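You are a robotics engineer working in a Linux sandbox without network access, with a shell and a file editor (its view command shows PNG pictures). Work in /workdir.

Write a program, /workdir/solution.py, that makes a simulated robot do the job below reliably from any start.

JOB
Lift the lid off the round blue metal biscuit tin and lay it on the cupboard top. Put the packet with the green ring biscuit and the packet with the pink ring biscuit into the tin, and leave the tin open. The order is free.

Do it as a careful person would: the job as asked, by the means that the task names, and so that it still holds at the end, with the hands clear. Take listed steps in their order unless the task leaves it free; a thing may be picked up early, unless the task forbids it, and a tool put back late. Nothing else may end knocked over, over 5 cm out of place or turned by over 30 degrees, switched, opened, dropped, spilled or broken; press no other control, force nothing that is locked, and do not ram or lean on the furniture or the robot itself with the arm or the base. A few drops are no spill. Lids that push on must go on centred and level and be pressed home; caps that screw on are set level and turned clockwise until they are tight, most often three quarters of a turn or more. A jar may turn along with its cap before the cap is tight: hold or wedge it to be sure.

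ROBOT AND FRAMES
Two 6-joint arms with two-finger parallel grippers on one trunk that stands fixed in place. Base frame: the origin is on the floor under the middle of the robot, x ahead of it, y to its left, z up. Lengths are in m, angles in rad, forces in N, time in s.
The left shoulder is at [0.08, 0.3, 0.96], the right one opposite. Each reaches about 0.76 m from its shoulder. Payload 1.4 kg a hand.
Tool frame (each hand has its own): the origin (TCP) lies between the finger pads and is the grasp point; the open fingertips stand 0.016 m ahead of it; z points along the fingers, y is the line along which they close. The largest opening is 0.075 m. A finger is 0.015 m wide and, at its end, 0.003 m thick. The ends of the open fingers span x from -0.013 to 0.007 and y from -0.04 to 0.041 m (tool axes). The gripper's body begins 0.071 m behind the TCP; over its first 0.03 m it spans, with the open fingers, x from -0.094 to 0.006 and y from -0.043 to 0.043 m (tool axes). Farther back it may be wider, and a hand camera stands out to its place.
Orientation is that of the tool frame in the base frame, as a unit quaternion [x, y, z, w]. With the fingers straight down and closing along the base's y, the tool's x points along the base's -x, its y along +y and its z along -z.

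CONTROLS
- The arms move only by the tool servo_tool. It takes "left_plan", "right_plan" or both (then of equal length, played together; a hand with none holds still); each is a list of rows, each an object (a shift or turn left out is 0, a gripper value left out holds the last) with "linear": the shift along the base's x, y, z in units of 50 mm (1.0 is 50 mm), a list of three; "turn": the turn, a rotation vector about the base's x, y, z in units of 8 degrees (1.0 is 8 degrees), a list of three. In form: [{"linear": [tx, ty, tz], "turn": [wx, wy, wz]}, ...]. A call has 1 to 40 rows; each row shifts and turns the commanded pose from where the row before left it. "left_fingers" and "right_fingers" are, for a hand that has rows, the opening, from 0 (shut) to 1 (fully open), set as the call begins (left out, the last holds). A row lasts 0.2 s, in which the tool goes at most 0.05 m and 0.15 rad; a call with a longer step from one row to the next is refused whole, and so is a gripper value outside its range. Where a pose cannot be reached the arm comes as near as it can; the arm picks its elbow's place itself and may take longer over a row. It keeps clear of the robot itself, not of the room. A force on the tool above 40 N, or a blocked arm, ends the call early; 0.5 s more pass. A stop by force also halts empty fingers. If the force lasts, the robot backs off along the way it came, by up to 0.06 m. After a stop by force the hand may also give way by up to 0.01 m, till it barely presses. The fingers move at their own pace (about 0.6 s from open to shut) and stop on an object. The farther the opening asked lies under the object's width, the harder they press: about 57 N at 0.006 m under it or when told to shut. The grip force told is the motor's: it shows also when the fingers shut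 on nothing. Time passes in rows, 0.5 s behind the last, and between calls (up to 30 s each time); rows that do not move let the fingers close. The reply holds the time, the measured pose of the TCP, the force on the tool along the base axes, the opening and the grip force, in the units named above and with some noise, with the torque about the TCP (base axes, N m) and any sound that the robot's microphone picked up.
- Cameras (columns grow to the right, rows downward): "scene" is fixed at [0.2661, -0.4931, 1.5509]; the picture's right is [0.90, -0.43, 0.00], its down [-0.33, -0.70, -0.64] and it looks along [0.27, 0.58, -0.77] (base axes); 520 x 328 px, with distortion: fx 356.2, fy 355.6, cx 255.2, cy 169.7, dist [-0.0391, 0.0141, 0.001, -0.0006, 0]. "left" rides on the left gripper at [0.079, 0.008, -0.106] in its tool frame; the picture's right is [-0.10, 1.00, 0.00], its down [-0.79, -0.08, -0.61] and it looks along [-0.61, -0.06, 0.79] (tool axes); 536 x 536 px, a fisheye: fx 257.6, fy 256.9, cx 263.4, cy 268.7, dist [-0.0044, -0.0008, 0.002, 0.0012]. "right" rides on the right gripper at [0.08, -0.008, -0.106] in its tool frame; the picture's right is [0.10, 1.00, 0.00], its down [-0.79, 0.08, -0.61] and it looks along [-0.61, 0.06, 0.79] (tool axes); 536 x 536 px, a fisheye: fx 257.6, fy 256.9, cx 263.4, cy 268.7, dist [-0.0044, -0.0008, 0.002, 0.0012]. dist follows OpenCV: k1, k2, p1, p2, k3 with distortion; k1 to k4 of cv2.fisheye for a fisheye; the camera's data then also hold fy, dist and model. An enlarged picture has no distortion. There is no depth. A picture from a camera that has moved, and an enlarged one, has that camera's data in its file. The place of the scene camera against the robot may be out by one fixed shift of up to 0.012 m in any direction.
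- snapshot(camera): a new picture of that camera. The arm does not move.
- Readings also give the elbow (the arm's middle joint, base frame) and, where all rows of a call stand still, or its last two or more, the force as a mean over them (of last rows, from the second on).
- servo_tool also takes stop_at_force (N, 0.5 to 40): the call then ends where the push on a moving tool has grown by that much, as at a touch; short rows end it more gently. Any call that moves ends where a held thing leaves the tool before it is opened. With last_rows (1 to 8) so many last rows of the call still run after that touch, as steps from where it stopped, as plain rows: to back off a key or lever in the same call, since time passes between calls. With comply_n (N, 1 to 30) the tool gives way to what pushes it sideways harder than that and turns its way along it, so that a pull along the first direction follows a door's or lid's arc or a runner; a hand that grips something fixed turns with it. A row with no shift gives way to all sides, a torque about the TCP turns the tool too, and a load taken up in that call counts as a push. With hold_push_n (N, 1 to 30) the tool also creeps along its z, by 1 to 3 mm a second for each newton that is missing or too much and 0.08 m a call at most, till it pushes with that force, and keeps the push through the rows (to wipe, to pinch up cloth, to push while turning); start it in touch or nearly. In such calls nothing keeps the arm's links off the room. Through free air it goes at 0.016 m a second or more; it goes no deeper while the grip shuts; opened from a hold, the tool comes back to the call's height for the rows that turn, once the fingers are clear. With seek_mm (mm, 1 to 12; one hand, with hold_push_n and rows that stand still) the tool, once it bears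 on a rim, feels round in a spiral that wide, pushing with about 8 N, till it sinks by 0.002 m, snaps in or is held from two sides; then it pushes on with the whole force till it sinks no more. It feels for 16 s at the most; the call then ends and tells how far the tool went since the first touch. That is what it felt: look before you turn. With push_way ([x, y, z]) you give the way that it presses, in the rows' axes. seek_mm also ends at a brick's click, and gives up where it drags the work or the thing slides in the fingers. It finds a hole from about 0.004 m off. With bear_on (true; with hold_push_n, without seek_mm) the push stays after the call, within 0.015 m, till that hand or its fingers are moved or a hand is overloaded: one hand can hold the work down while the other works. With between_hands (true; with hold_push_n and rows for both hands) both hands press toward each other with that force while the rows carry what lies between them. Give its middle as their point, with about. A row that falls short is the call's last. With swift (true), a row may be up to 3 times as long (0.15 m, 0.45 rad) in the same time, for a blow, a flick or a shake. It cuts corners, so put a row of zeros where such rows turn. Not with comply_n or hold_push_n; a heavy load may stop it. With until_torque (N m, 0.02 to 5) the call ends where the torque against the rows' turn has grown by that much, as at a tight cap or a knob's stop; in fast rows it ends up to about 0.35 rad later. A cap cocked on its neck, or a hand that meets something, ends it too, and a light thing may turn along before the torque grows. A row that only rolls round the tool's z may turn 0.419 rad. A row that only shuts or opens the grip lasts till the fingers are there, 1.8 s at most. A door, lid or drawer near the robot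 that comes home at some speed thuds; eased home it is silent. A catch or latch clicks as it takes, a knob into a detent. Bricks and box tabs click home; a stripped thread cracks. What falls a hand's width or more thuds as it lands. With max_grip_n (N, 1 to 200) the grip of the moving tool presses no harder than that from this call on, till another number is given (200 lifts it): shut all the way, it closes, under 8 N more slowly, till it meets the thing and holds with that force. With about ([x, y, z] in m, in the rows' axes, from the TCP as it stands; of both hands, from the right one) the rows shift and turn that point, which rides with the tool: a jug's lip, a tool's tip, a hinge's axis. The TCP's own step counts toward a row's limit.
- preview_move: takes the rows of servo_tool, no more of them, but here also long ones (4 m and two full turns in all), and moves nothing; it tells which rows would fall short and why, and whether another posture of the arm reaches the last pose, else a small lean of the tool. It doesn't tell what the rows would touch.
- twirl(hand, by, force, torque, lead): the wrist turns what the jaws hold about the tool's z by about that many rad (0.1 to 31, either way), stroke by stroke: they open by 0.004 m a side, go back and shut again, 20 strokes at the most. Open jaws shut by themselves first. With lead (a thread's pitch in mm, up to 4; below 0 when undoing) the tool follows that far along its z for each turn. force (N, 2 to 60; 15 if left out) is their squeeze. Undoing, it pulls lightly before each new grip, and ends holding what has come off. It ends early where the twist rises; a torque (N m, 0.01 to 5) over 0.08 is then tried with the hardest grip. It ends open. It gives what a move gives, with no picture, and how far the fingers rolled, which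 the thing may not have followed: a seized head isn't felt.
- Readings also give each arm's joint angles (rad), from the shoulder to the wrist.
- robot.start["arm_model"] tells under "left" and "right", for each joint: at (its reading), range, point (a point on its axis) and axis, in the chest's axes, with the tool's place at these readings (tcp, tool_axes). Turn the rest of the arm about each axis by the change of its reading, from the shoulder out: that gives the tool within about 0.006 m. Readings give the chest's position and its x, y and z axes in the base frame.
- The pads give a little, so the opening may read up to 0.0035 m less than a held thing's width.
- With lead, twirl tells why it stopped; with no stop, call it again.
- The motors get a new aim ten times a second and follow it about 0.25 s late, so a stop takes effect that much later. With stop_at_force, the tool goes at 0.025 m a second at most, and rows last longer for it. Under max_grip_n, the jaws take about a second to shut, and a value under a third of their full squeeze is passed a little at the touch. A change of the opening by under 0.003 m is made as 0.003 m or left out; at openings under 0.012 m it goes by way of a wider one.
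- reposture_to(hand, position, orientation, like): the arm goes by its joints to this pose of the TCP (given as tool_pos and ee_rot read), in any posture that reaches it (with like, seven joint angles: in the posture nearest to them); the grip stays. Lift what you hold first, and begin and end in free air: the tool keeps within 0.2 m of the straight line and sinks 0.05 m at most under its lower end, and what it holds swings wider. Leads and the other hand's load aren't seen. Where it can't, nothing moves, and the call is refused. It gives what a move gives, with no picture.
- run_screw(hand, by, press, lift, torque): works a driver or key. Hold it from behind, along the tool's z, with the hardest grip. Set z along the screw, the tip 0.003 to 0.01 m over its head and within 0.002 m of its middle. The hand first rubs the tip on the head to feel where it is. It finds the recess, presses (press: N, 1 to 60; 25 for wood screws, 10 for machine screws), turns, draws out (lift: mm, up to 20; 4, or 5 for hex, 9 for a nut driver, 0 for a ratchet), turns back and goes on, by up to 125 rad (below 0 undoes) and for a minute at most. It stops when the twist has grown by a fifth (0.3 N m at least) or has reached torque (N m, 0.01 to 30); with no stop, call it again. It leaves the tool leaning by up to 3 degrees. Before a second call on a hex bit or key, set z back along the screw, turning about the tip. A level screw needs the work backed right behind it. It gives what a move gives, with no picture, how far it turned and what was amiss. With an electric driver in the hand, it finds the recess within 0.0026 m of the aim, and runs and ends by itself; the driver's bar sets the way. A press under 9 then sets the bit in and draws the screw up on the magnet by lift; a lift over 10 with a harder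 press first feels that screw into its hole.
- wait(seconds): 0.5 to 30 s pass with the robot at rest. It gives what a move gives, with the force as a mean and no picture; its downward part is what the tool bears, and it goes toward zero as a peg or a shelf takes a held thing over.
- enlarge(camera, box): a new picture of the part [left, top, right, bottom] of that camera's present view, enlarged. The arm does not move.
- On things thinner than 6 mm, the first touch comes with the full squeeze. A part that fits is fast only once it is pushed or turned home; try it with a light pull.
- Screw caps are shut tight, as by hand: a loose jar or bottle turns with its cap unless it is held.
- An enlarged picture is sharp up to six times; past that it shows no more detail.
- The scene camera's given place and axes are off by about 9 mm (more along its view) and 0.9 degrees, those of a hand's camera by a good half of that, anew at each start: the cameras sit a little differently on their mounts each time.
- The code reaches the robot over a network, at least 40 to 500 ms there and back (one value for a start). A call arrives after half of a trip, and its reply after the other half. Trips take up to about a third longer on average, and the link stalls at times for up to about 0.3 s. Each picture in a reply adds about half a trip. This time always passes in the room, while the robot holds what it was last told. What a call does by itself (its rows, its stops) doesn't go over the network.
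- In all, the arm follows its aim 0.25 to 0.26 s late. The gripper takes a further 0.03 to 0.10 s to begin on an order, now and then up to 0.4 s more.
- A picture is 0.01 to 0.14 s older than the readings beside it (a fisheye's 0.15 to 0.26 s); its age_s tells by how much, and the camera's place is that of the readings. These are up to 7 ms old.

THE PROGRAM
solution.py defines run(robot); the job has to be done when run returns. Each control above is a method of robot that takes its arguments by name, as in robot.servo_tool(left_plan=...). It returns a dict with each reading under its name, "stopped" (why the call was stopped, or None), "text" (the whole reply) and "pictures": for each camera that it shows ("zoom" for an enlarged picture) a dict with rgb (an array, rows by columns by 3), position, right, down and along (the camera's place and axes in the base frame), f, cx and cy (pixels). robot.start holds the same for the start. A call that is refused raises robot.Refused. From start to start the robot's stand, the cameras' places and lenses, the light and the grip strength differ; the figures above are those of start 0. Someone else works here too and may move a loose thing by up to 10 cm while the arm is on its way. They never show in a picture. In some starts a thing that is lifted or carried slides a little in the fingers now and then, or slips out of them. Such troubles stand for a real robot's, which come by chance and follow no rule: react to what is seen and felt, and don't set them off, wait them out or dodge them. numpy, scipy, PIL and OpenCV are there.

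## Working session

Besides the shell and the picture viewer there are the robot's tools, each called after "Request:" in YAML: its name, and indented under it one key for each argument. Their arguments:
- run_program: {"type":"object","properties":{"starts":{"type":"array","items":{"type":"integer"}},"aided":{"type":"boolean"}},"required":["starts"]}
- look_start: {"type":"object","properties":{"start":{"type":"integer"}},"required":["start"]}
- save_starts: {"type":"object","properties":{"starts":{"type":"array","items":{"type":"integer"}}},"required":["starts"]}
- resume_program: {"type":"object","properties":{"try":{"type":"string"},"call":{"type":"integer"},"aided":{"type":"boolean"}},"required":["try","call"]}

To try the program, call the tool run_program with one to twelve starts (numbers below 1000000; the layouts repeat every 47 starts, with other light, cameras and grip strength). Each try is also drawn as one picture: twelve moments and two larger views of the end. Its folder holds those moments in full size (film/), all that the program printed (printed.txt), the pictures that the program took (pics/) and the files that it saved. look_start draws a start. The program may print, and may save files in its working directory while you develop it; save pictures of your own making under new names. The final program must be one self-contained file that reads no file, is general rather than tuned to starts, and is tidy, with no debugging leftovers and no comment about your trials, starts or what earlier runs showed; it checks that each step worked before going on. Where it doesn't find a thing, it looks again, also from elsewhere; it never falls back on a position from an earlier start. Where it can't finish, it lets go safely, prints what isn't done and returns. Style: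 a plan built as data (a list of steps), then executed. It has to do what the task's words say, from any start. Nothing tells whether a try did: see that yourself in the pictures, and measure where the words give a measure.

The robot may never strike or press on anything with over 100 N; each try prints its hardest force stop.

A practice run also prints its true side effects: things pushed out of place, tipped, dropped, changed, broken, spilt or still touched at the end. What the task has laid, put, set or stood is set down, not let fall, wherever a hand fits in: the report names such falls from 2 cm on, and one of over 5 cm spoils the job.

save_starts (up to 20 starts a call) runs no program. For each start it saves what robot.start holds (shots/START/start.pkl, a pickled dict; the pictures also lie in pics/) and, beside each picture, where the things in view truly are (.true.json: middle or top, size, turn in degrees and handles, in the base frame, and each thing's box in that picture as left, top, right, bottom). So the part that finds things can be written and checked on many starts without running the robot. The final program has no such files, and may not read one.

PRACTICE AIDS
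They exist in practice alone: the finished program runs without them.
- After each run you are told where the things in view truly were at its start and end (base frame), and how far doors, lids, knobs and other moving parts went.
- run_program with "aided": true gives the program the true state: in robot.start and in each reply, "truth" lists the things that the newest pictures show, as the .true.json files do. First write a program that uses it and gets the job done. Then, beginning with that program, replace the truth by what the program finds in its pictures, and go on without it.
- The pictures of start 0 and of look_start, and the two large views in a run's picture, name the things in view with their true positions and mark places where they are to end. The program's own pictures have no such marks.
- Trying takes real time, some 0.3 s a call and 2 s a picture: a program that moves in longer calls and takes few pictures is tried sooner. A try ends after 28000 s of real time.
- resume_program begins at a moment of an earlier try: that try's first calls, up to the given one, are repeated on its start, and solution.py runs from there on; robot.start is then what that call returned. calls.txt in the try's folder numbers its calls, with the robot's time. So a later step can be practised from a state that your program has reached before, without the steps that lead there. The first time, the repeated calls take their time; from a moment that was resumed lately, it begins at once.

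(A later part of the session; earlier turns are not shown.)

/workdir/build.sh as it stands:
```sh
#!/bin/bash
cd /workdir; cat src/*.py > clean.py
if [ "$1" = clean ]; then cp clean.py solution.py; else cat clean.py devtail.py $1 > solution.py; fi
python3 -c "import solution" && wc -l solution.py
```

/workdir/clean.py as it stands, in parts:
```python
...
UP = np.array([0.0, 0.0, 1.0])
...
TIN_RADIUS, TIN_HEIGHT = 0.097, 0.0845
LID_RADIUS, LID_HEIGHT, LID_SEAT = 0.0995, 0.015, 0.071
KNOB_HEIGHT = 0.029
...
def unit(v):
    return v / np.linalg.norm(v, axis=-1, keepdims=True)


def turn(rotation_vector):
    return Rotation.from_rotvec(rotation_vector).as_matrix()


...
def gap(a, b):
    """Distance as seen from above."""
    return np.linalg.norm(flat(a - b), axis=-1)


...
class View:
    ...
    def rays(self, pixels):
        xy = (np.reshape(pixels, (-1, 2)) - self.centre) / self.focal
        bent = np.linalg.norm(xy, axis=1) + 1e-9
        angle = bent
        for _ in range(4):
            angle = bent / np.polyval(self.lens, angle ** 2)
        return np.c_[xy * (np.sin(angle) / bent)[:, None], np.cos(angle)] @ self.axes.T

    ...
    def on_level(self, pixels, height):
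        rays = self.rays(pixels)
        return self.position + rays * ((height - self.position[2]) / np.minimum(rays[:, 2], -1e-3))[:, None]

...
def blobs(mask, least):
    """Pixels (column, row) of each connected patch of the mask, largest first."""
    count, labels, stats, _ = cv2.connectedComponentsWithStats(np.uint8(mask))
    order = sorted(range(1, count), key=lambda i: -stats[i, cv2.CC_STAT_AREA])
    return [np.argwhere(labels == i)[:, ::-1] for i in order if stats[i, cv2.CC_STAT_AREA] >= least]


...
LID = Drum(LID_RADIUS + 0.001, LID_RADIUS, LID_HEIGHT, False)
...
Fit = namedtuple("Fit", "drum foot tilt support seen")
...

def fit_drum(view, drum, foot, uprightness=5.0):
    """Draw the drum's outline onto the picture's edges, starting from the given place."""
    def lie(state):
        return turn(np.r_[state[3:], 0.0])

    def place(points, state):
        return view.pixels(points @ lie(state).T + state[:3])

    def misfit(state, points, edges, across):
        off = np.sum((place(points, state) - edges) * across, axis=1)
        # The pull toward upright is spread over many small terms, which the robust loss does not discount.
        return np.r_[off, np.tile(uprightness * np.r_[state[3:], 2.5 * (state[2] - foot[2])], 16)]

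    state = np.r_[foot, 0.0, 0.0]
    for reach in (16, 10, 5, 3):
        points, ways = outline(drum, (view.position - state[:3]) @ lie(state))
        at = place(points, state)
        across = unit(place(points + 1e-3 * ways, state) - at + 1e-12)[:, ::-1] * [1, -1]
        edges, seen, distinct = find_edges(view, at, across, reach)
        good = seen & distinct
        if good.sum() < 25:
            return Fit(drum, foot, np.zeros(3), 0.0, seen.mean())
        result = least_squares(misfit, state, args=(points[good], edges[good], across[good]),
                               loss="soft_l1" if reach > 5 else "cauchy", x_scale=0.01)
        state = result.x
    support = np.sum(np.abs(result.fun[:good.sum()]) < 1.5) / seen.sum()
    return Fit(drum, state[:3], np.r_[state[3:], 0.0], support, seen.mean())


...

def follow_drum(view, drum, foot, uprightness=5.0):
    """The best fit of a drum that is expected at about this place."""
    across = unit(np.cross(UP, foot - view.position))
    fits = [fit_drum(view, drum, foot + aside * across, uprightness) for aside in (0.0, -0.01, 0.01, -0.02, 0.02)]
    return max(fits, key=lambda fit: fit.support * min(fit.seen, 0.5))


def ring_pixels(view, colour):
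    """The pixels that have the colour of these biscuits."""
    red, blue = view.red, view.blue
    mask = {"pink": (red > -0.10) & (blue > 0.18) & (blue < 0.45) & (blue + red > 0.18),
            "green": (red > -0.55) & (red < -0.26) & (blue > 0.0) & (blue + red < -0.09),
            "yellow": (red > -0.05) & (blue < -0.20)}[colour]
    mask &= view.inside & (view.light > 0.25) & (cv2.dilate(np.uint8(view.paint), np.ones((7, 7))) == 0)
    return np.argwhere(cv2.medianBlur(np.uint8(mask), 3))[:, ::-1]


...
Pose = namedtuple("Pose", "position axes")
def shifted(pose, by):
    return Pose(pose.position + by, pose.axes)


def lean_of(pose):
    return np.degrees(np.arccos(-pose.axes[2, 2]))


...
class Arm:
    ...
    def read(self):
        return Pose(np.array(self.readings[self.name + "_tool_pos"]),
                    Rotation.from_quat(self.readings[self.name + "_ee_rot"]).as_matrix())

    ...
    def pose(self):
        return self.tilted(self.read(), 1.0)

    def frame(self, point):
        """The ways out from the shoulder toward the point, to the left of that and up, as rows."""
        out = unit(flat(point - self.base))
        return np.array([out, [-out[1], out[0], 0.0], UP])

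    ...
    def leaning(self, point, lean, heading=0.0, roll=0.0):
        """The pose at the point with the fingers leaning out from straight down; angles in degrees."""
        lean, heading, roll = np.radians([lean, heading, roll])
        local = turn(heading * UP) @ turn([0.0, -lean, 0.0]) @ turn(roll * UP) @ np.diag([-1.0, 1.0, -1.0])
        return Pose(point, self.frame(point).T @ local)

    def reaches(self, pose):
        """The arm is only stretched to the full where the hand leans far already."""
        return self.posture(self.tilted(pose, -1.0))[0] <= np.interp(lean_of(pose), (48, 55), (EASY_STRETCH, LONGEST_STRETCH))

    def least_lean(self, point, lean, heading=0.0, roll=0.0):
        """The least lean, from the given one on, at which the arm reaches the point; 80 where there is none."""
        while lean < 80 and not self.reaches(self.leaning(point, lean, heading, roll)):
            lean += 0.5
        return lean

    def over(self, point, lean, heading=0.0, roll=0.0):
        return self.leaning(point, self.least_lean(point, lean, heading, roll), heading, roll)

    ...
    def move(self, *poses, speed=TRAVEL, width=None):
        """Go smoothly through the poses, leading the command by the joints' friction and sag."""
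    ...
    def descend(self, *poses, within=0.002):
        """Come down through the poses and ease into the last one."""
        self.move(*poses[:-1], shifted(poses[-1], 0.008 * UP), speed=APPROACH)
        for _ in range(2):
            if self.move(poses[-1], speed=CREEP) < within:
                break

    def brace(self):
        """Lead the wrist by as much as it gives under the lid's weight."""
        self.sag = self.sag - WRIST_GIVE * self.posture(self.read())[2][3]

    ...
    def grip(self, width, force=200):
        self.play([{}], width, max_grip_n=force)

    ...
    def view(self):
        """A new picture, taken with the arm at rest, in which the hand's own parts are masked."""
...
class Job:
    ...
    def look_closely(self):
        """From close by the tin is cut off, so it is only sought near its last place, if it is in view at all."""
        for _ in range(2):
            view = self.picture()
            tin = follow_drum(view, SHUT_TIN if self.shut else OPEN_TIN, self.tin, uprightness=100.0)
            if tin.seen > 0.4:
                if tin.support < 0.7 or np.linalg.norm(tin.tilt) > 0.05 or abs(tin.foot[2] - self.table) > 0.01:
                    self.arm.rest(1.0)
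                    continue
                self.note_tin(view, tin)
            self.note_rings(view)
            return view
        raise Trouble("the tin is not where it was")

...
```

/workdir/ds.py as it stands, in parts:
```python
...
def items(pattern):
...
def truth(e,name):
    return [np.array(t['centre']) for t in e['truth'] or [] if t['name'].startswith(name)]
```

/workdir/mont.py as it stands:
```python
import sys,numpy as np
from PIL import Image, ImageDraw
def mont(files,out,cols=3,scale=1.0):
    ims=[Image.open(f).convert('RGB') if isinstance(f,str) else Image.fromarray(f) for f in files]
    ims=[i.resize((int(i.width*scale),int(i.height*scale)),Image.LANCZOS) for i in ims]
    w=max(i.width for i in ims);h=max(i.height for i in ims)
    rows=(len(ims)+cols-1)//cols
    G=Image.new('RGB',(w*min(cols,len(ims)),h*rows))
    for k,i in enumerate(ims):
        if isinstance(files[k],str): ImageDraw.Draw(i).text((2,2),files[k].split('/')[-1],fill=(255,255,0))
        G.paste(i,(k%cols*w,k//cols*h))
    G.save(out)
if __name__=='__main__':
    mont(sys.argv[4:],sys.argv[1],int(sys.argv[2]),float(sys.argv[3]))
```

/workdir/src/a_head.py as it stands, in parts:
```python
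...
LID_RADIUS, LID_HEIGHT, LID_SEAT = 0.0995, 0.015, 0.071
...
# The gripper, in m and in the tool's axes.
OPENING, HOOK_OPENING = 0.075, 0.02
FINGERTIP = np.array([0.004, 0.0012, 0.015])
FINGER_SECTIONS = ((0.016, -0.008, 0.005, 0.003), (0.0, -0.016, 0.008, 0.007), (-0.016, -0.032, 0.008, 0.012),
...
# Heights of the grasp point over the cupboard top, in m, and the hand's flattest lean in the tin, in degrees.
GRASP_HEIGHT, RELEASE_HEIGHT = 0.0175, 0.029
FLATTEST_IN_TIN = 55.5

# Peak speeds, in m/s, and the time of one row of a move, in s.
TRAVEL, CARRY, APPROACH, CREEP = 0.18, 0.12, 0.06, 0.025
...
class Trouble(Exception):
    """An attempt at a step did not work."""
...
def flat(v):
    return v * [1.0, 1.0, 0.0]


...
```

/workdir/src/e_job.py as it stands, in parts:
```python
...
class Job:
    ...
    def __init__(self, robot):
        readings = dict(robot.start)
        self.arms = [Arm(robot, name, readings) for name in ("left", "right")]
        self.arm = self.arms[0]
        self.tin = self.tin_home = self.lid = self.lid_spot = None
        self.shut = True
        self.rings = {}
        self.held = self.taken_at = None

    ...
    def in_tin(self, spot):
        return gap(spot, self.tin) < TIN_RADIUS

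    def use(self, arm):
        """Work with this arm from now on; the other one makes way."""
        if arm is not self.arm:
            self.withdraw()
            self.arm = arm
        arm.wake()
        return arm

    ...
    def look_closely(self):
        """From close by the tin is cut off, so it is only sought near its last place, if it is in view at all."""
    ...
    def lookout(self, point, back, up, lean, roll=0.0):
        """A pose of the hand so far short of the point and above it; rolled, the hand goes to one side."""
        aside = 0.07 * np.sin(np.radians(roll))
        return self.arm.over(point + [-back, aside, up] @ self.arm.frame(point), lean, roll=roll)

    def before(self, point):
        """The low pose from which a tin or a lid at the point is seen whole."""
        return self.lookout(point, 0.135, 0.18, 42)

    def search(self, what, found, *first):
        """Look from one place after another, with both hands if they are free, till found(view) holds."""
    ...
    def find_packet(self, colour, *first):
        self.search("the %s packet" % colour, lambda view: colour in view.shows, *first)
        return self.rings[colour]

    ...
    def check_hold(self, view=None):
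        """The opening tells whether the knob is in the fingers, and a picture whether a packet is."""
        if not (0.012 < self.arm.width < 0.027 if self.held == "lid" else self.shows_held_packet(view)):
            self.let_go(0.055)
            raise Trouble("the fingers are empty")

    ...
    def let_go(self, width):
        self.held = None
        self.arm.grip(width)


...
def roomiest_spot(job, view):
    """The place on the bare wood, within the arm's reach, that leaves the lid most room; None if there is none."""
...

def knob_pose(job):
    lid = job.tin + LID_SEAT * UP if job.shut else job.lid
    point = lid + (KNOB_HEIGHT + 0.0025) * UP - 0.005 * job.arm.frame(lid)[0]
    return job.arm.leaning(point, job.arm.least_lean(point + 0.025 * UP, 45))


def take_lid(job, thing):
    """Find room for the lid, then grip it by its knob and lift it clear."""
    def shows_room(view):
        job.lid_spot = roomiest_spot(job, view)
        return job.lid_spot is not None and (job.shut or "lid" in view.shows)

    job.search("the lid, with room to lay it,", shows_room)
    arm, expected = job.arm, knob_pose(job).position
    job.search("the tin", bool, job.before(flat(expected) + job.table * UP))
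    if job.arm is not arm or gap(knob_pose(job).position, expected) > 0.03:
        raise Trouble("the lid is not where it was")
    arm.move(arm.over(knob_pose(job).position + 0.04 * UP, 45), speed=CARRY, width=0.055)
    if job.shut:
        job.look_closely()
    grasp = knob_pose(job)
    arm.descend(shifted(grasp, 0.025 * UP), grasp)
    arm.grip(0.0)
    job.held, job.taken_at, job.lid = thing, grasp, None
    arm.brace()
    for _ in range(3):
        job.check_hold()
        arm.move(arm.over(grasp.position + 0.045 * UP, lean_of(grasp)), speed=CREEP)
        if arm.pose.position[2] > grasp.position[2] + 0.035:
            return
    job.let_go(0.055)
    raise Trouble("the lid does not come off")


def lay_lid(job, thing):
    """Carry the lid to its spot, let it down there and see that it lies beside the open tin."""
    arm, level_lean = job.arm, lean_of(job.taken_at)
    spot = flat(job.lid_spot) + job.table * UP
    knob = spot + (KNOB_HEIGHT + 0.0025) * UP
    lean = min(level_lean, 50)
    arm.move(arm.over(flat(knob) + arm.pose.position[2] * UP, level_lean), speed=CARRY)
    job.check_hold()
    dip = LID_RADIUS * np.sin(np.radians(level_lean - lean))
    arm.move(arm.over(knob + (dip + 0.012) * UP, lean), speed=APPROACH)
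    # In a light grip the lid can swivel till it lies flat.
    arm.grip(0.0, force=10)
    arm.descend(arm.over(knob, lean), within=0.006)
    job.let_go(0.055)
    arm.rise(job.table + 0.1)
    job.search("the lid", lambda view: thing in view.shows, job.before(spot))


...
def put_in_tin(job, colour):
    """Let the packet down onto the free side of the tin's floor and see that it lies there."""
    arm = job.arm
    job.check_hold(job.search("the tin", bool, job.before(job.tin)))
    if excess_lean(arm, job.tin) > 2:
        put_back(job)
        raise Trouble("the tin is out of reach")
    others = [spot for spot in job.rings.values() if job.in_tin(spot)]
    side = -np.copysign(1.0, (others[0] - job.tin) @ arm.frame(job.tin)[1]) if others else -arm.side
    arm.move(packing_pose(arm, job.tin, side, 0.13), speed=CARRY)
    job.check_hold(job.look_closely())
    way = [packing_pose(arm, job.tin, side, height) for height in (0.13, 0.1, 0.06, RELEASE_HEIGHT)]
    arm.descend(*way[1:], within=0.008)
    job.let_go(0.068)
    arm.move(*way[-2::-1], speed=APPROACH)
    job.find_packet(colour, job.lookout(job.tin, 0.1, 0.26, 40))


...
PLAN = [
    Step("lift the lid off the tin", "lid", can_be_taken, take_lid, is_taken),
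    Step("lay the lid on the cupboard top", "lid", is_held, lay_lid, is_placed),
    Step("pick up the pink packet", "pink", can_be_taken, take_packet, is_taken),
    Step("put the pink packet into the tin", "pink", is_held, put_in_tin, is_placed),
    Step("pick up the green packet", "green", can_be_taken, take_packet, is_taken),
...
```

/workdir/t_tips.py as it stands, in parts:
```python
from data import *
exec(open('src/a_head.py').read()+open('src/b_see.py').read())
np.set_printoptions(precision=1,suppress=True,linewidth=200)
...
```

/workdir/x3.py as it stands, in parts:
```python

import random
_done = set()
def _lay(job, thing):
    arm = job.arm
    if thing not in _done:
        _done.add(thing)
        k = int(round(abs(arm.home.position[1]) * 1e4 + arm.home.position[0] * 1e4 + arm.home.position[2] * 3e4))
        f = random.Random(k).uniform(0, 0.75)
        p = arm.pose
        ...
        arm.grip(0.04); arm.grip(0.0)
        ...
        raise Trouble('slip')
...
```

Request:
run_program:
  starts: [0,1,2,3,4,5,7,8]
  aided: true

```text
start 0: the program ran to its end; ended at 65 s after 30 calls; force stops 0; side effects: none; picture: runs/028_start0/film.png
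truly, at the start (base frame, m): biscuit tin middle [0.68, -0.05, 0.842], turned 0.0 degrees; sample packet middle [0.57, 0.08, 0.809], turned 0.0 degrees; sample packet middle [0.535, -0.01, 0.809], turned 0.0 degrees; four-ring packet middle [0.6, -0.23, 0.807], turned 0.0 degrees; lid middle [0.68, -0.05, 0.888], turned 0.0 degrees
truly, at the end (base frame, m): biscuit tin middle [0.68, -0.051, 0.842], turned 0.0 degrees; sample packet middle [0.57, 0.08, 0.809], turned 0.0 degrees; sample packet middle [0.535, -0.01, 0.809], turned 0.0 degrees; four-ring packet middle [0.6, -0.23, 0.807], turned 0.0 degrees; lid middle [0.681, -0.008, 0.897], turned 3.0 degrees
slip 0.15 [([0.681, -0.008, 0.897], 10)]
Could not lay the lid on the cupboard top: slip
Could not keep hold and get clear: the fingers are empty
Could not lift the lid off the tin: the tin is not where it was
Not done: lift the lid off the tin
Not done: lay the lid on the cupboard top

start 1: the program ran to its end; ended at 95 s after 42 calls; force stops 0; side effects: none; picture: runs/028_start1/film.png
truly, at the start (base frame, m): biscuit tin middle [0.68, 0.05, 0.842], turned 0.0 degrees; sample packet middle [0.57, 0.18, 0.809], turned 0.0 degrees; sample packet middle [0.535, 0.09, 0.809], turned 0.0 degrees; four-ring packet middle [0.6, -0.13, 0.807], turned 0.0 degrees; lid middle [0.68, 0.05, 0.888], turned 0.0 degrees
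truly, at the end (base frame, m): biscuit tin middle [0.679, 0.05, 0.842], turned 0.0 degrees; sample packet middle [0.57, 0.18, 0.809], turned 0.0 degrees; sample packet middle [0.535, 0.09, 0.809], turned 0.0 degrees; four-ring packet middle [0.6, -0.13, 0.807], turned 0.0 degrees; lid middle [0.681, 0.177, 0.868], turned 7.0 degrees
slip 0.41 [([0.681, 0.177, 0.868], 32)]
Could not lay the lid on the cupboard top: slip
Could not keep hold and get clear: the fingers are empty
Could not lift the lid off the tin: the lid, with room to lay it, is not to be seen
Not done: lift the lid off the tin
Not done: lay the lid on the cupboard top

start 2: the program ran to its end; ended at 78 s after 42 calls; force stops 0; side effects: none; picture: runs/028_start2/film.png
truly, at the start (base frame, m): biscuit tin middle [0.68, 0.0, 0.842], turned 0.0 degrees; sample packet middle [0.57, 0.13, 0.809], turned 0.0 degrees; sample packet middle [0.535, 0.04, 0.809], turned 0.0 degrees; four-ring packet middle [0.6, -0.18, 0.807], turned 0.0 degrees; lid middle [0.68, 0.0, 0.888], turned 0.0 degrees
truly, at the end (base frame, m): biscuit tin middle [0.679, 0.001, 0.842], turned 0.0 degrees; sample packet middle [0.57, 0.13, 0.809], turned 0.0 degrees; sample packet middle [0.535, 0.04, 0.809], turned 0.0 degrees; lid middle [0.677, 0.037, 0.897], turned 3.0 degrees; four-ring packet middle [0.6, -0.18, 0.807], turned 0.0 degrees
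slip 0.11 [([0.677, 0.037, 0.897], 9)]
Could not lay the lid on the cupboard top: slip
Could not keep hold and get clear: the fingers are empty
Could not lift the lid off the tin: the lid, with room to lay it, is not to be seen
Not done: lift the lid off the tin
Not done: lay the lid on the cupboard top

start 3: the program ran to its end; ended at 92 s after 44 calls; force stops 0; side effects: none; picture: runs/028_start3/film.png
truly, at the start (base frame, m): biscuit tin middle [0.68, -0.05, 0.842], turned 0.0 degrees; sample packet middle [0.57, 0.08, 0.809], turned 0.0 degrees; sample packet middle [0.535, -0.01, 0.809], turned 0.0 degrees; four-ring packet middle [0.6, -0.23, 0.807], turned 0.0 degrees; lid middle [0.68, -0.05, 0.888], turned 0.0 degrees
truly, at the end (base frame, m): biscuit tin middle [0.68, -0.05, 0.842], turned 0.0 degrees; sample packet middle [0.567, 0.079, 0.809]; sample packet middle [0.535, -0.01, 0.809], turned 0.0 degrees; four-ring packet middle [0.6, -0.23, 0.807], turned 0.0 degrees; lid middle [0.591, 0.366, 0.817], turned 36.0 degrees
truly, parts that move: left stock cupboard door turns from 0 (shut) to 108 (open) degrees: 0 at the start, 0 to 0 on the way, 0 at the end
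slip 0.69 [([0.686, 0.155, 0.817], 0)]
Could not lay the lid on the cupboard top: slip
Could not keep hold and get clear: the fingers are empty

start 4: the program ran to its end; ended at 79 s after 36 calls; force stops 0; side effects: none; picture: runs/028_start4/film.png
truly, at the start (base frame, m): biscuit tin middle [0.68, 0.05, 0.842], turned 0.0 degrees; sample packet middle [0.57, 0.18, 0.809], turned 0.0 degrees; sample packet middle [0.535, 0.09, 0.809], turned 0.0 degrees; four-ring packet middle [0.6, -0.13, 0.807], turned 0.0 degrees; lid middle [0.68, 0.05, 0.888], turned 0.0 degrees
truly, at the end (base frame, m): biscuit tin middle [0.68, 0.05, 0.842], turned 0.0 degrees; sample packet middle [0.57, 0.18, 0.809], turned 0.0 degrees; sample packet middle [0.535, 0.09, 0.809], turned 0.0 degrees; four-ring packet middle [0.6, -0.13, 0.807], turned 0.0 degrees; lid middle [0.677, 0.074, 0.898], turned 2.0 degrees
slip 0.08 [([0.677, 0.074, 0.898], 8)]
Could not lay the lid on the cupboard top: slip
Could not keep hold and get clear: the fingers are empty
Could not lift the lid off the tin: the lid, with room to lay it, is not to be seen
Not done: lift the lid off the tin
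Not done: lay the lid on the cupboard top

start 5: the program ran to its end; ended at 91 s after 43 calls; force stops 0; side effects: none; picture: runs/028_start5/film.png
truly, at the start (base frame, m): biscuit tin middle [0.68, 0.0, 0.842], turned 0.0 degrees; sample packet middle [0.57, 0.13, 0.809], turned 0.0 degrees; sample packet middle [0.535, 0.04, 0.809], turned 0.0 degrees; four-ring packet middle [0.6, -0.18, 0.807], turned 0.0 degrees; lid middle [0.68, 0.0, 0.888], turned 0.0 degrees
truly, at the end (base frame, m): biscuit tin middle [0.674, 0.005, 0.842], turned 0.0 degrees; sample packet middle [0.57, 0.13, 0.809], turned 0.0 degrees; sample packet middle [0.535, 0.04, 0.809], turned 0.0 degrees; four-ring packet middle [0.6, -0.18, 0.807], turned 0.0 degrees; lid middle [0.692, 0.291, 0.817], turned 29.0 degrees
slip 0.01 [([0.677, 0.003, 0.889], 0)]
Could not lay the lid on the cupboard top: slip
Could not keep hold and get clear: the fingers are empty

start 7: the program ran to its end; ended at 95 s after 36 calls; force stops 0; side effects: none; picture: runs/028_start7/film.png
truly, at the start (base frame, m): biscuit tin middle [0.68, 0.05, 0.842], turned 0.0 degrees; sample packet middle [0.57, 0.18, 0.809], turned 0.0 degrees; sample packet middle [0.535, 0.09, 0.809], turned 0.0 degrees; four-ring packet middle [0.6, -0.13, 0.807], turned 0.0 degrees; lid middle [0.68, 0.05, 0.888], turned 0.0 degrees
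truly, at the end (base frame, m): biscuit tin middle [0.68, 0.049, 0.842], turned 0.0 degrees; sample packet middle [0.57, 0.18, 0.809], turned 0.0 degrees; sample packet middle [0.535, 0.09, 0.809], turned 0.0 degrees; lid middle [0.679, 0.184, 0.865], turned 0.0 degrees; four-ring packet middle [0.6, -0.13, 0.807], turned 0.0 degrees
slip 0.25 [([0.679, 0.184, 0.865], 30)]
Could not lay the lid on the cupboard top: slip
Could not keep hold and get clear: the fingers are empty
Could not lift the lid off the tin: the lid, with room to lay it, is not to be seen
Not done: lift the lid off the tin
Not done: lay the lid on the cupboard top

start 8: the program ran to its end; ended at 96 s after 35 calls; force stops 0; side effects: none; picture: runs/028_start8/film.png
truly, at the start (base frame, m): biscuit tin middle [0.68, 0.0, 0.842], turned 0.0 degrees; sample packet middle [0.57, 0.13, 0.809], turned 0.0 degrees; sample packet middle [0.535, 0.04, 0.809], turned 0.0 degrees; four-ring packet middle [0.6, -0.18, 0.807], turned 0.0 degrees; lid middle [0.68, 0.0, 0.888], turned 0.0 degrees
truly, at the end (base frame, m): biscuit tin middle [0.68, 0.0, 0.842], turned 0.0 degrees; sample packet middle [0.57, 0.13, 0.809], turned 0.0 degrees; sample packet middle [0.535, 0.04, 0.809], turned 0.0 degrees; four-ring packet middle [0.6, -0.18, 0.807], turned 0.0 degrees; lid middle [0.679, 0.123, 0.869], turned 6.0 degrees
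slip 0.36 [([0.679, 0.123, 0.869], 33)]
Could not lay the lid on the cupboard top: slip
Could not keep hold and get clear: the fingers are empty
Could not lift the lid off the tin: the lid, with room to lay it, is not to be seen
Not done: lift the lid off the tin
Not done: lay the lid on the cupboard top
```

```bash
cd /workdir && cat ds.py; L=""; for s in 0 1 4 8; do L="$L $(ls runs/028_start$s/pics/*left.png | grep -v 000_ | tail -n +5 | head -n 3)"; done; python3 mont.py /tmp/m.png 6 0.5 $L; echo $L
```

```text
import glob,pickle,json,numpy as np,importlib,sys
from PIL import Image
import clean as S
np.set_printoptions(precision=3,suppress=True,linewidth=200)
def items(pattern):
    for run in sorted(glob.glob('runs/'+pattern)):
        try: L=pickle.load(open(run+'/log.pkl','rb'))
        except FileNotFoundError: continue
        files=[f for f in sorted(glob.glob(run+'/pics/*.png')) if '/000_' not in f and ('left' in f or 'right' in f)]
        pos=np.array([json.load(open(f[:-4]+'.json'))['position'] for f in files]); k=0
        for e in L:
            d=np.linalg.norm(pos[k:]-e['cam']['position'],axis=1)
            if not len(d) or d.min()>3e-4: continue
            k+=int(np.argmax(d<3e-4)); e['file']=files[k]; k+=1
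            yield e
def view(e):
    pic=dict(e['cam'],rgb=np.array(Image.open(e['file']).convert('RGB')))
    v=S.View(pic); v.position,v.axes=e['position'],e['axes']
    p,R=e['tool']
    class A: width=e['width']
    for c in (S.Arm.finger_corners(A,1),S.Arm.finger_corners(A,-1),S.grid([-0.094,0.006],[-0.05,0.05],[-0.056,-0.2])): v.cover(c@R.T+p)
    return v
def truth(e,name):
    return [np.array(t['centre']) for t in e['truth'] or [] if t['name'].startswith(name)]
runs/028_start0/pics/025_left.png runs/028_start0/pics/027_left.png runs/028_start0/pics/030_left.png runs/028_start1/pics/028_left.png runs/028_start1/pics/031_left.png runs/028_start1/pics/034_left.png runs/028_start4/pics/027_left.png runs/028_start4/pics/029_left.png runs/028_start4/pics/032_left.png runs/028_start8/pics/027_left.png runs/028_start8/pics/029_left.png runs/028_start8/pics/032_left.png
```

View /tmp/m.png

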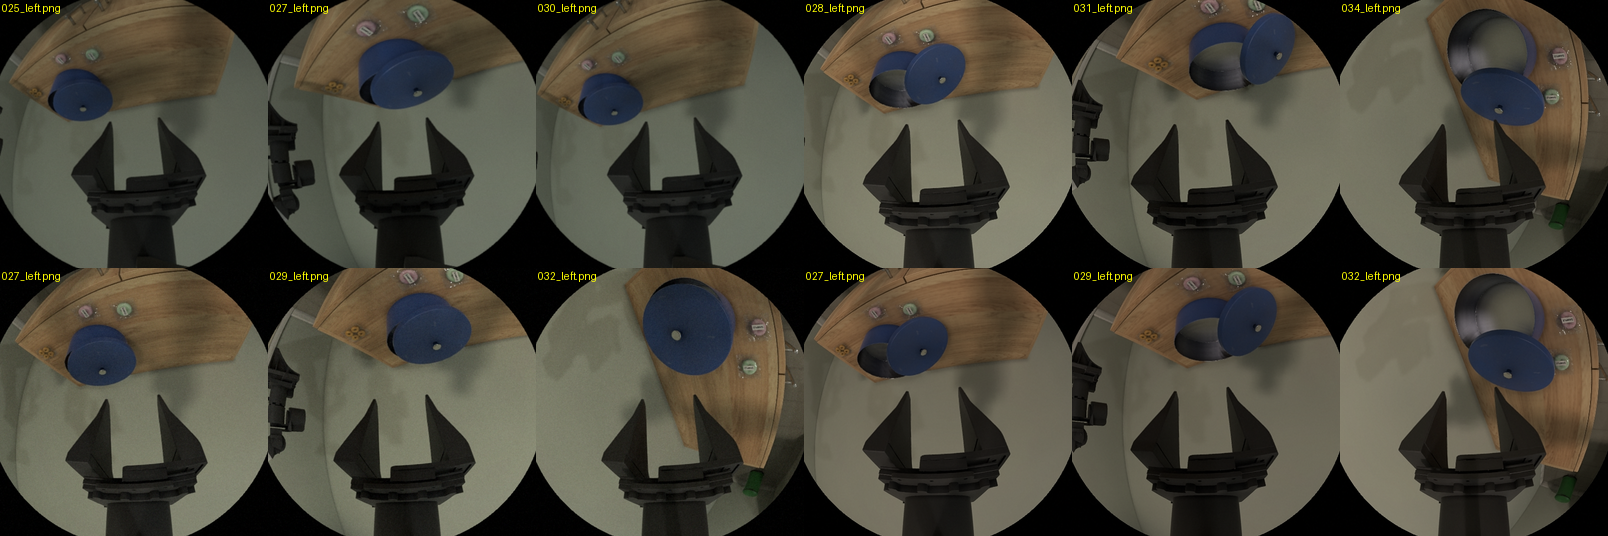

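```bash
cd /workdir && cat > t_knob.py <<'E'
from ds import *
from clean import *
def knob_ray(view):
    holes = [h for h in blobs(~view.paint, 30) if len(h) < 1500 and np.ptp(h,axis=0).max() ** 2 < 2.5 * len(h)]
    return (view.rays(holes[0].mean(axis=0))[0],[len(h) for h in holes]) if holes else (None,[])
for s in (0,1,2,3,4,5,7,8):
    E=[e for e in items('028_start%d'%s) if e['name']=='left' and 'calib' not in e['who']]
    E=[e for e in E if e['n']>20 and truth(e,'lid')]
    t=truth(E[0],'lid')[0]; tl=np.radians([x['tilt'] for x in E[0]['truth'] if x['name']=='lid'][0] or 0)
    k=t+0.012*np.array([0,np.sin(tl),np.cos(tl)])
    A=[];b=[]
    for e in E[:3]:
        if np.linalg.norm(truth(e,'lid')[0]-t)>0.003: continue
        v=view(e); r,hs=knob_ray(v)
        if r is None: print(s,'none');continue
        P=np.eye(3)-np.outer(r,r); A.append(P); b.append(P@v.position)
        x=np.linalg.lstsq(np.vstack(A),np.hstack(b),rcond=None)[0]
        print(s,e['n'],hs,'miss',(P@(v.position-k)*1000).round(1),'tri',((x-k)*1000).round(1) if len(A)>1 else '')
E
python3 t_knob.py
```

```text
0 22 [188] miss [-12.8 -11.  -14.2] tri 
0 24 [102] miss [-7.3 -9.3  1.5] tri [  7.1 -21.7 -17.8]
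0 none
1 22 [134] miss [1.1 5.2 0.2] tri 
1 24 [155] miss [0.1 1.2 0.5] tri [ 9.7  3.7 -7.6]
1 30 [169] miss [2.  5.2 3.5] tri [ 4.2  4.6 -1.8]
2 23 [768] miss [5.9 3.2 7. ] tri 
2 27 [907] miss [4.  2.9 4.6] tri [ 67.4 -24.3 -32.8]
2 31 [1093] miss [3. 4. 2.] tri [ 89.6 -34.2 -47. ]
3 21 [122] miss [ 2.8 11.4  0. ] tri 
3 23 [156] miss [1.8 6.8 2.8] tri [ 13.9   8.8 -10.4]
3 25 [174] miss [-2.   0.9 -0.7] tri [ 7.5  7.9 -7.4]
4 21 [136] miss [1.4 1.4 0.8] tri 
4 23 [181, 37] miss [ 0.9 -3.7  2.3] tri [14.1 -5.9 -7.6]
4 25 [340] miss [1.7 1.3 1.2] tri [ 2.7 -0.8  0.3]
5 22 [98] miss [ -8.6 -10.8   1.9] tri 
5 24 [181] miss [-1.9 -5.9  2.6] tri [-22.2   3.5  12.9]
5 none
7 21 [125] miss [ 0.3  3.9 -0.4] tri 
7 23 [147] miss [ 1.  -0.2  1.2] tri [ 9.9  2.3 -7.5]
7 25 [165] miss [1.8 6.4 4.1] tri [1.5 3.6 1.1]
8 22 [156] miss [ 1.8 -3.8  2. ] tri 
8 24 [200] miss [-0.1  1.2  0.4] tri [-7.5 -3.3 10.6]
```

```bash
cd /workdir && python3 - <<'E'
s=open('src/b_see.py').read()
s=s.replace('''def fit_drum(view, drum, foot, uprightness=5.0):
    """Draw the drum's outline onto the picture's edges, starting from the given place."""''','''def fit_drum(view, drum, foot, tilt=np.zeros(3), trust=5.0):
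    """Draw the drum's outline onto the picture's edges, starting from the given place and tilt."""''')
s=s.replace('''        # The pull toward upright is spread over many small terms, which the robust loss does not discount.
        return np.r_[off, np.tile(uprightness * np.r_[state[3:], 2.5 * (state[2] - foot[2])], 16)]

    state = np.r_[foot, 0.0, 0.0]''','''        # The trust in the given tilt and height is spread over many small terms, which the loss does not discount.
        return np.r_[off, np.tile(trust * np.r_[state[3:] - tilt[:2], 2.5 * (state[2] - foot[2])], 16)]

    state = np.r_[foot, tilt[:2]]''')
s=s.replace("return Fit(drum, foot, np.zeros(3), 0.0, seen.mean())","return Fit(drum, foot, tilt, 0.0, seen.mean())")
s=s.replace("def follow_drum(view, drum, foot, uprightness=5.0):","def follow_drum(view, drum, foot, trust=5.0):")
s=s.replace("foot + aside * across, uprightness)","foot + aside * across, trust=trust)")
s=s.replace('''def ring_pixels(view, colour):''','''def find_loose_lid(view, tin):
    """The lid, wherever it lies or leans on the tin, found from the hole that its knob makes in the paint; or None."""
    fits = []
    holes = [hole for hole in blobs(~view.paint, 40) if np.ptp(hole, axis=0).max() ** 2 < 2.5 * len(hole) < 4000]
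    for hole in holes[:2]:
        for height in np.arange(KNOB_HEIGHT, TIN_HEIGHT + KNOB_HEIGHT, 0.008):
            knob = view.on_level(hole.mean(axis=0), tin[2] + height)[0]
            slope = np.arcsin((height - KNOB_HEIGHT) / LID_RADIUS) * (gap(knob, tin) > TIN_RADIUS)
            tilt = slope * unit(np.cross(UP, knob - tin))
            fits.append(fit_drum(view, LID, knob - turn(tilt) @ (KNOB_HEIGHT * UP), tilt))
    return max((fit for fit in fits if fit.support > 0.6 and fit.seen > 0.7), key=lambda fit: fit.support, default=None)


def ring_pixels(view, colour):''')
open('src/b_see.py','w').write(s)
s=open('src/e_job.py').read()
s=s.replace("uprightness=100.0","trust=100.0")
open('src/e_job.py','w').write(s)
E
./build.sh x3.py; cat > t_knob.py <<'E'
from ds import *
from clean import *
for s in (0,1,2,3,4,5,7,8):
    E=[e for e in items('028_start%d'%s) if e['name']=='left' and 'calib' not in e['who']]
    E=[e for e in E if e['n']>17 and truth(e,'lid')]
    t=truth(E[0],'lid')[0]; tl=[x['tilt'] for x in E[0]['truth'] if x['name']=='lid'][0] or 0
    for e in E[:3]:
        if np.linalg.norm(truth(e,'lid')[0]-t)>0.003: continue
        v=view(e); tin=truth(e,'bisc')[0]*[1,1,0]+[0,0,0.8]
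        f=find_loose_lid(v,tin)
        print(s,e['n'],tl,f and ((f.foot+0.017*turn(f.tilt)@UP-t)*1000).round(1),f and np.degrees(f.tilt).round(),f and round(f.support,2))
E
python3 t_knob.py
```

```text
1120 solution.py
0 20 10 [ 3.1  0.3 -4.6] [-9.  1.  0.] 0.86
0 22 10 [-10.7 -14.4 -17.8] [-13.   5.   0.] 0.9
0 24 10 [ -6.7 -14.2  -2.4] [-14.   3.   0.] 0.86
1 22 32 [ 2.8  4.3 -3. ] [-32.  -0.   0.] 1.0
1 24 32 [-0.  -0.2 -1. ] [-32.  -0.   0.] 0.97
1 30 32 [ 3.4  5.2 -0.7] [-32.  -1.   0.] 0.97
2 23 9 [ 53.7   7.  -11.4] [-13.   4.   0.] 0.66
2 27 9 None None None
2 31 9 [36.4 14.7 -9.5] [-14.   2.   0.] 0.65
3 21 0 [ 5.2 11.2 -5.8] [1. 0. 0.] 0.98
3 23 0 [1.8 7.7 0.3] [ 1. -0.  0.] 1.0
3 25 0 [-2.1  2.2 -4.5] [-1.  1.  0.] 0.97
4 21 8 [ 4.5 -0.7 -3.6] [-8. -1.  0.] 0.85
4 23 8 [ 2.7 -4.8 -0.7] [-8. -1.  0.] 0.87
4 25 8 [ 3.6  1.  -2.2] [-8. -0.  0.] 0.92
5 22 0 [ -8.2 -11.4  -1.1] [-1.  1.  0.] 0.82
5 24 0 [ 3.2 -8.3 -2.1] [1. 0. 0.] 0.79
5 26 0 None None None
7 21 30 [ 2.4  2.6 -3.9] [-30.   1.   0.] 0.98
7 23 30 [ 3.4 -0.4 -2.8] [-30.   1.   0.] 0.98
7 25 30 [2.9 6.4 0.2] [-30.   0.   0.] 0.99
8 20 33 [ 1.  -1.1 -4.2] [-33.   1.   0.] 0.97
8 22 33 [ 4.4 -4.6 -2.2] [-33.   1.   0.] 0.97
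8 24 33 [ 1.5  1.3 -4.4] [-33.   0.   0.] 0.98
```

```bash
cd /workdir && for r in runs/02[4567]*; do grep LOOK $r/log.txt | tail -1 | grep -o "'[a-z]*':" | tr -d "':\n"; echo -n " "; done; echo
python3 - <<'E'
s=open('src/e_job.py').read()
a=s.index('def knob_pose(job):'); b=s.index('def lay_lid')
s=s[:a]+'''def knob_poses(arm, lid, tilt=np.zeros(3)):
    """The hand at the knob of a lid that lies so, and the hand as it holds that lid level."""
    point = lid + turn(tilt) @ ([-0.005, 0.0, KNOB_GRASP_HEIGHT] @ arm.frame(lid))
    level = arm.leaning(point, arm.least_lean(point + 0.025 * UP, 45))
    if not arm.reaches(level):
        raise Trouble("the knob is out of reach")
    return Pose(point, turn(tilt) @ level.axes), level


def hover_over_knob(arm, lid, tilt=np.zeros(3)):
    point = knob_poses(arm, lid, tilt)[0].position + turn(tilt) @ (0.04 * UP)
    arm.move(Pose(point, turn(tilt) @ arm.over(point, 45).axes), speed=CARRY, width=KNOB_OPENING)


def approach_seated_lid(job):
    """Find the shut tin and room for its lid, and come close over the knob; returns how the lid lies."""
    def shows_room(view):
        job.lid_spot = roomiest_spot(job, view)
        return job.shut and job.lid_spot is not None

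    job.search("the shut tin, with room for its lid,", shows_room)
    arm, expected = job.arm, job.tin
    job.search("the tin", bool, job.before(expected))
    if job.arm is not arm or gap(job.tin, expected) > 0.03:
        raise Trouble("the tin is not where it was")
    hover_over_knob(arm, job.tin + LID_SEAT * UP)
    job.look_closely()
    return job.tin + LID_SEAT * UP, np.zeros(3)


def approach_loose_lid(job):
    """Seek the lid between the tin and its spot, and come close over the knob; returns how the lid lies."""
    def seen_from_before(place):
        arm.move(job.before(flat(place) + job.table * UP), width=OPENING)
        return find_loose_lid(arm.view(), job.tin)

    arm = job.use(min(job.arms, key=lambda arm: gap(arm.base, job.lid_spot)))
    for place in ((job.tin + job.lid_spot) / 2, job.tin, job.lid_spot):
        lid = seen_from_before(place)
        lid = lid and seen_from_before(lid.foot)
        if lid:
            hover_over_knob(arm, lid.foot, lid.tilt)
            return lid.foot, lid.tilt
    raise Trouble("the lid is not to be seen")


def take_lid(job, thing):
    """Grip the lid by its knob and lift it clear of the tin."""
    lid, tilt = approach_loose_lid(job) if job.lid_is_loose else approach_seated_lid(job)
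    arm = job.arm
    grasp, level = knob_poses(arm, lid, tilt)
    arm.descend(shifted(grasp, turn(tilt) @ (0.025 * UP)), grasp)
    arm.grip(0.0)
    job.held, job.taken_at, job.lid = thing, level, None
    job.check_hold()
    job.lid_is_loose = True
    arm.brace()
    lifted = arm.over(flat(grasp.position) + (job.table + LID_CARRY_HEIGHT) * UP, lean_of(level))
    for _ in range(3):
        arm.move(lifted, speed=CREEP)
        job.check_hold()
        if arm.pose.position[2] > lifted.position[2] - 0.01:
            return
    job.let_go(KNOB_OPENING)
    raise Trouble("the lid does not come off")


'''+s[b:]
s=s.replace("knob = spot + (KNOB_HEIGHT + 0.0025) * UP","knob = spot + KNOB_GRASP_HEIGHT * UP")
s=s.replace("    job.let_go(0.055)\n    arm.rise","    job.let_go(KNOB_OPENING)\n    arm.rise")
s=s.replace("            self.let_go(0.055)","            self.let_go(KNOB_OPENING)")
s=s.replace("        self.shut = True\n","        self.shut, self.lid_is_loose = True, False\n")
s=s.replace('''    others = [spot for spot in job.rings.values() if job.in_tin(spot)]
    side = -np.copysign(1.0, (others[0] - job.tin) @ arm.frame(job.tin)[1]) if others else -arm.side
''','''    packed = [other for other, spot in job.rings.items() if job.in_tin(spot)]
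    side = -np.copysign(1.0, (job.rings[packed[0]] - job.tin) @ arm.frame(job.tin)[1]) if packed else -arm.side
''')
s=s.replace('''    job.find_packet(colour, job.lookout(job.tin, 0.1, 0.26, 40))
''','''    # What lay in the tin before has to be seen there anew.
    for other in packed:
        del job.rings[other]
    job.search("a packet", lambda view: {colour, *packed} <= set(job.rings), job.lookout(job.tin, 0.1, 0.26, 40))
''')
open('src/e_job.py','w').write(s)
s=open('src/a_head.py').read()
s=s.replace("OPENING, HOOK_OPENING = 0.075, 0.02\n","OPENING, KNOB_OPENING, HOOK_OPENING = 0.075, 0.055, 0.02\n")
s=s.replace("GRASP_HEIGHT, RELEASE_HEIGHT = 0.0175, 0.029\n","GRASP_HEIGHT, RELEASE_HEIGHT = 0.0175, 0.029\nKNOB_GRASP_HEIGHT, LID_CARRY_HEIGHT = 0.0315, 0.1475\n")
open('src/a_head.py','w').write(s)
E
cat > x3.py <<'E'

import random
_done = set()
def _rnd(job, n):
    arm = job.arms[0]
    return random.Random(n + int(round(abs(arm.home.position[1]) * 1e4 + arm.home.position[0] * 1e4 + arm.home.position[2] * 3e4)))
def _lay(job, thing):
    arm = job.arm
    if thing not in _done:
        _done.add(thing)
        f = _rnd(job, 0).uniform(0, 0.75)
        p = arm.pose
        arm.move(arm.over(p.position + f * flat(job.lid_spot - p.position), lean_of(job.taken_at)), speed=CARRY)
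        arm.grip(0.04); arm.grip(0.0)
        raise Trouble(str([(t['centre'], t.get('tilt')) for t in arm.robot.snapshot(camera='scene')['truth'] if t['name'][:3] == 'lid']))
    lay_lid(job, thing)
def _put(job, thing):
    arm = job.arm
    if thing not in _done and (thing == 'pink') == (_rnd(job, 1).random() < 0.5):
        _done.add(thing)
        f = _rnd(job, 2).uniform(0, 0.6)
        p = arm.pose
        arm.move(arm.over(p.position + f * flat(job.tin - p.position) + 0.03 * UP, 42), speed=CARRY)
        arm.grip(0.07); arm.grip(0.032)
        print('drop', thing, [t['centre'] for t in arm.robot.snapshot(camera=arm.name)['truth'] if t['name'][:3] == 'sam'])
    put_in_tin(job, thing)
PLAN[1] = PLAN[1]._replace(act=_lay)
PLAN[3] = PLAN[3]._replace(act=_put)
PLAN[5] = PLAN[5]._replace(act=_put)
E
./build.sh x3.py
```

```text
greenpink greenpinkyellow greenpinkyellow greenpinkyellow greenpinkyellow greenpinkyellow greenpinkyellow greenpinkyellow greenpinkyellow greenpinkyellow greenpinkyellow greenpinkyellow greenpinkyellow greenpinkyellow greenpinkyellow greenpinkyellow greenpinkyellow greenpinkyellow greenpinkyellow greenpinkyellow greenpinkyellow greenpinkyellow greenpinkyellow greenpinkyellow greenpink greenpinkyellow greenpink greenpinkyellow greenpink greenpink greenpink greenpink greenpinkyellow greenpinkyellow greenpink greenpinkyellow 
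1168 solution.py
```

Request:
run_program:
  starts: [0,1,2,3,4,7]
  aided: true

```text
start 0: the program ran to its end; ended at 236 s after 115 calls; force stops 0; side effects: none; picture: runs/029_start0/film.png
truly, at the start (base frame, m): biscuit tin middle [0.68, -0.05, 0.842], turned 0.0 degrees; sample packet middle [0.57, 0.08, 0.809], turned 0.0 degrees; sample packet middle [0.535, -0.01, 0.809], turned 0.0 degrees; four-ring packet middle [0.6, -0.23, 0.807], turned 0.0 degrees; lid middle [0.68, -0.05, 0.888], turned 0.0 degrees
truly, at the end (base frame, m): biscuit tin middle [0.673, -0.05, 0.842], turned 0.0 degrees; sample packet middle [0.664, -0.068, 0.817]; sample packet middle [0.666, -0.013, 0.814]; four-ring packet middle [0.6, -0.23, 0.807], turned 0.0 degrees; lid middle [0.685, 0.247, 0.817], turned 25.0 degrees
truly, parts that move: left stock cupboard door turns from 0 (shut) to 108 (open) degrees: 0 at the start, 0 to 0 on the way, 0 at the end; right stock cupboard door turns from 0 (shut) to 108 (open) degrees: 0 at the start, 0 to 0 on the way, 0 at the end
Could not lay the lid on the cupboard top: [([0.678, -0.006, 0.896], 10)]
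Could not keep hold and get clear: the fingers are empty
drop green [[0.59, 0.061, 0.81], [0.671, -0.03, 0.815]]
Could not put the green packet into the tin: the fingers are empty
Could not pick up the green packet: the tin is not where it was

start 1: the program ran to its end; ended at 200 s after 96 calls; force stops 0; side effects: none; picture: runs/029_start1/film.png
truly, at the start (base frame, m): biscuit tin middle [0.68, 0.05, 0.842], turned 0.0 degrees; sample packet middle [0.57, 0.18, 0.809], turned 0.0 degrees; sample packet middle [0.535, 0.09, 0.809], turned 0.0 degrees; four-ring packet middle [0.6, -0.13, 0.807], turned 0.0 degrees; lid middle [0.68, 0.05, 0.888], turned 0.0 degrees
truly, at the end (base frame, m): biscuit tin middle [0.676, 0.054, 0.842], turned 0.0 degrees; sample packet middle [0.682, 0.066, 0.815]; sample packet middle [0.661, 0.01, 0.814]; four-ring packet middle [0.6, -0.13, 0.807], turned 0.0 degrees; lid middle [0.691, 0.343, 0.817], turned 23.0 degrees
truly, parts that move: left stock cupboard door turns from 0 (shut) to 108 (open) degrees: 0 at the start, 0 to 0 on the way, 0 at the end; right stock cupboard door turns from 0 (shut) to 108 (open) degrees: 0 at the start, 0 to 0 on the way, 0 at the end
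Could not lay the lid on the cupboard top: [([0.682, 0.179, 0.867], 32)]
Could not keep hold and get clear: the fingers are empty
drop pink [[0.57, 0.18, 0.809], [0.549, 0.084, 0.811]]
Could not put the pink packet into the tin: the fingers are empty

start 2: the program ran to its end; ended at 219 s after 97 calls; force stops 0; side effects: none; picture: runs/029_start2/film.png
truly, at the start (base frame, m): biscuit tin middle [0.68, 0.0, 0.842], turned 0.0 degrees; sample packet middle [0.57, 0.13, 0.809], turned 0.0 degrees; sample packet middle [0.535, 0.04, 0.809], turned 0.0 degrees; four-ring packet middle [0.6, -0.18, 0.807], turned 0.0 degrees; lid middle [0.68, 0.0, 0.888], turned 0.0 degrees
truly, at the end (base frame, m): biscuit tin middle [0.668, 0.007, 0.842], turned 0.0 degrees; sample packet middle [0.684, 0.026, 0.816]; sample packet middle [0.653, -0.024, 0.814]; four-ring packet middle [0.6, -0.18, 0.807], turned 0.0 degrees; lid middle [0.686, 0.305, 0.817], turned 24.0 degrees
truly, parts that move: left stock cupboard door turns from 0 (shut) to 108 (open) degrees: 0 at the start, 0 to 0 on the way, 0 at the end; right stock cupboard door turns from 0 (shut) to 108 (open) degrees: 0 at the start, 0 to 0 on the way, 0 at the end
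Could not lay the lid on the cupboard top: [([0.674, 0.036, 0.898], 9)]
Could not keep hold and get clear: the fingers are empty
drop green [[0.585, 0.119, 0.81], [0.663, -0.019, 0.815]]
Could not put the green packet into the tin: the fingers are empty

start 3: the program ran to its end; ended at 220 s after 102 calls; force stops 0; side effects: none; picture: runs/029_start3/film.png
truly, at the start (base frame, m): biscuit tin middle [0.68, -0.05, 0.842], turned 0.0 degrees; sample packet middle [0.57, 0.08, 0.809], turned 0.0 degrees; sample packet middle [0.535, -0.01, 0.809], turned 0.0 degrees; four-ring packet middle [0.6, -0.23, 0.807], turned 0.0 degrees; lid middle [0.68, -0.05, 0.888], turned 0.0 degrees
truly, at the end (base frame, m): biscuit tin middle [0.675, -0.053, 0.842], turned 0.0 degrees; sample packet middle [0.67, -0.057, 0.815]; sample packet middle [0.674, -0.007, 0.814]; four-ring packet middle [0.6, -0.23, 0.807], turned 0.0 degrees; lid middle [0.688, 0.257, 0.817], turned 25.0 degrees
truly, parts that move: left stock cupboard door turns from 0 (shut) to 108 (open) degrees: 0 at the start, 0 to 0 on the way, 0 at the end; right stock cupboard door turns from 0 (shut) to 108 (open) degrees: 0 at the start, 0 to 0 on the way, 0 at the end
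Could not lay the lid on the cupboard top: [([0.684, 0.16, 0.817], 0)]
Could not keep hold and get clear: the fingers are empty
drop green [[0.559, 0.033, 0.811], [0.68, -0.025, 0.815]]
Could not put the green packet into the tin: the fingers are empty

start 4: the program ran to its end; ended at 195 s after 96 calls; force stops 0; side effects: none; picture: runs/029_start4/film.png
truly, at the start (base frame, m): biscuit tin middle [0.68, 0.05, 0.842], turned 0.0 degrees; sample packet middle [0.57, 0.18, 0.809], turned 0.0 degrees; sample packet middle [0.535, 0.09, 0.809], turned 0.0 degrees; four-ring packet middle [0.6, -0.13, 0.807], turned 0.0 degrees; lid middle [0.68, 0.05, 0.888], turned 0.0 degrees
truly, at the end (base frame, m): biscuit tin middle [0.677, 0.053, 0.842], turned -1.0 degrees; sample packet middle [0.686, 0.057, 0.815]; sample packet middle [0.662, 0.009, 0.814]; four-ring packet middle [0.6, -0.13, 0.807], turned 0.0 degrees; lid middle [0.695, 0.339, 0.817], turned 25.0 degrees
truly, parts that move: right stock cupboard door turns from 0 (shut) to 108 (open) degrees: 0 at the start, 0 to 0 on the way, 0 at the end; left stock cupboard door turns from 0 (shut) to 108 (open) degrees: 0 at the start, 0 to 0 on the way, 0 at the end
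Could not lay the lid on the cupboard top: [([0.682, 0.076, 0.898], 9)]
Could not keep hold and get clear: the fingers are empty
drop green [[0.606, 0.182, 0.811], [0.671, 0.028, 0.815]]
Could not put the green packet into the tin: the fingers are empty

start 7: the program ran to its end; ended at 191 s after 83 calls; force stops 0; side effects: sample packet was dropped, not set down; sample packet was let fall 13 cm into its place; picture: runs/029_start7/film.png
truly, at the start (base frame, m): biscuit tin middle [0.68, 0.05, 0.842], turned 0.0 degrees; sample packet middle [0.57, 0.18, 0.809], turned 0.0 degrees; sample packet middle [0.535, 0.09, 0.809], turned 0.0 degrees; four-ring packet middle [0.6, -0.13, 0.807], turned 0.0 degrees; lid middle [0.68, 0.05, 0.888], turned 0.0 degrees
truly, at the end (base frame, m): biscuit tin middle [0.677, 0.048, 0.842], turned 1.0 degrees; sample packet middle [0.638, 0.074, 0.815]; sample packet middle [0.674, 0.022, 0.815]; four-ring packet middle [0.6, -0.13, 0.807], turned 0.0 degrees; lid middle [0.684, 0.343, 0.817], turned 26.0 degrees
truly, parts that move: left stock cupboard door turns from 0 (shut) to 108 (open) degrees: 0 at the start, 0 to 0 on the way, 0 at the end; right stock cupboard door turns from 0 (shut) to 108 (open) degrees: 0 at the start, 0 to 0 on the way, 0 at the end
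Could not lay the lid on the cupboard top: [([0.681, 0.131, 0.891], 14)]
Could not keep hold and get clear: the fingers are empty
drop green [[0.638, 0.074, 0.815], [0.674, 0.022, 0.815]]
Could not put the green packet into the tin: the fingers are empty
```

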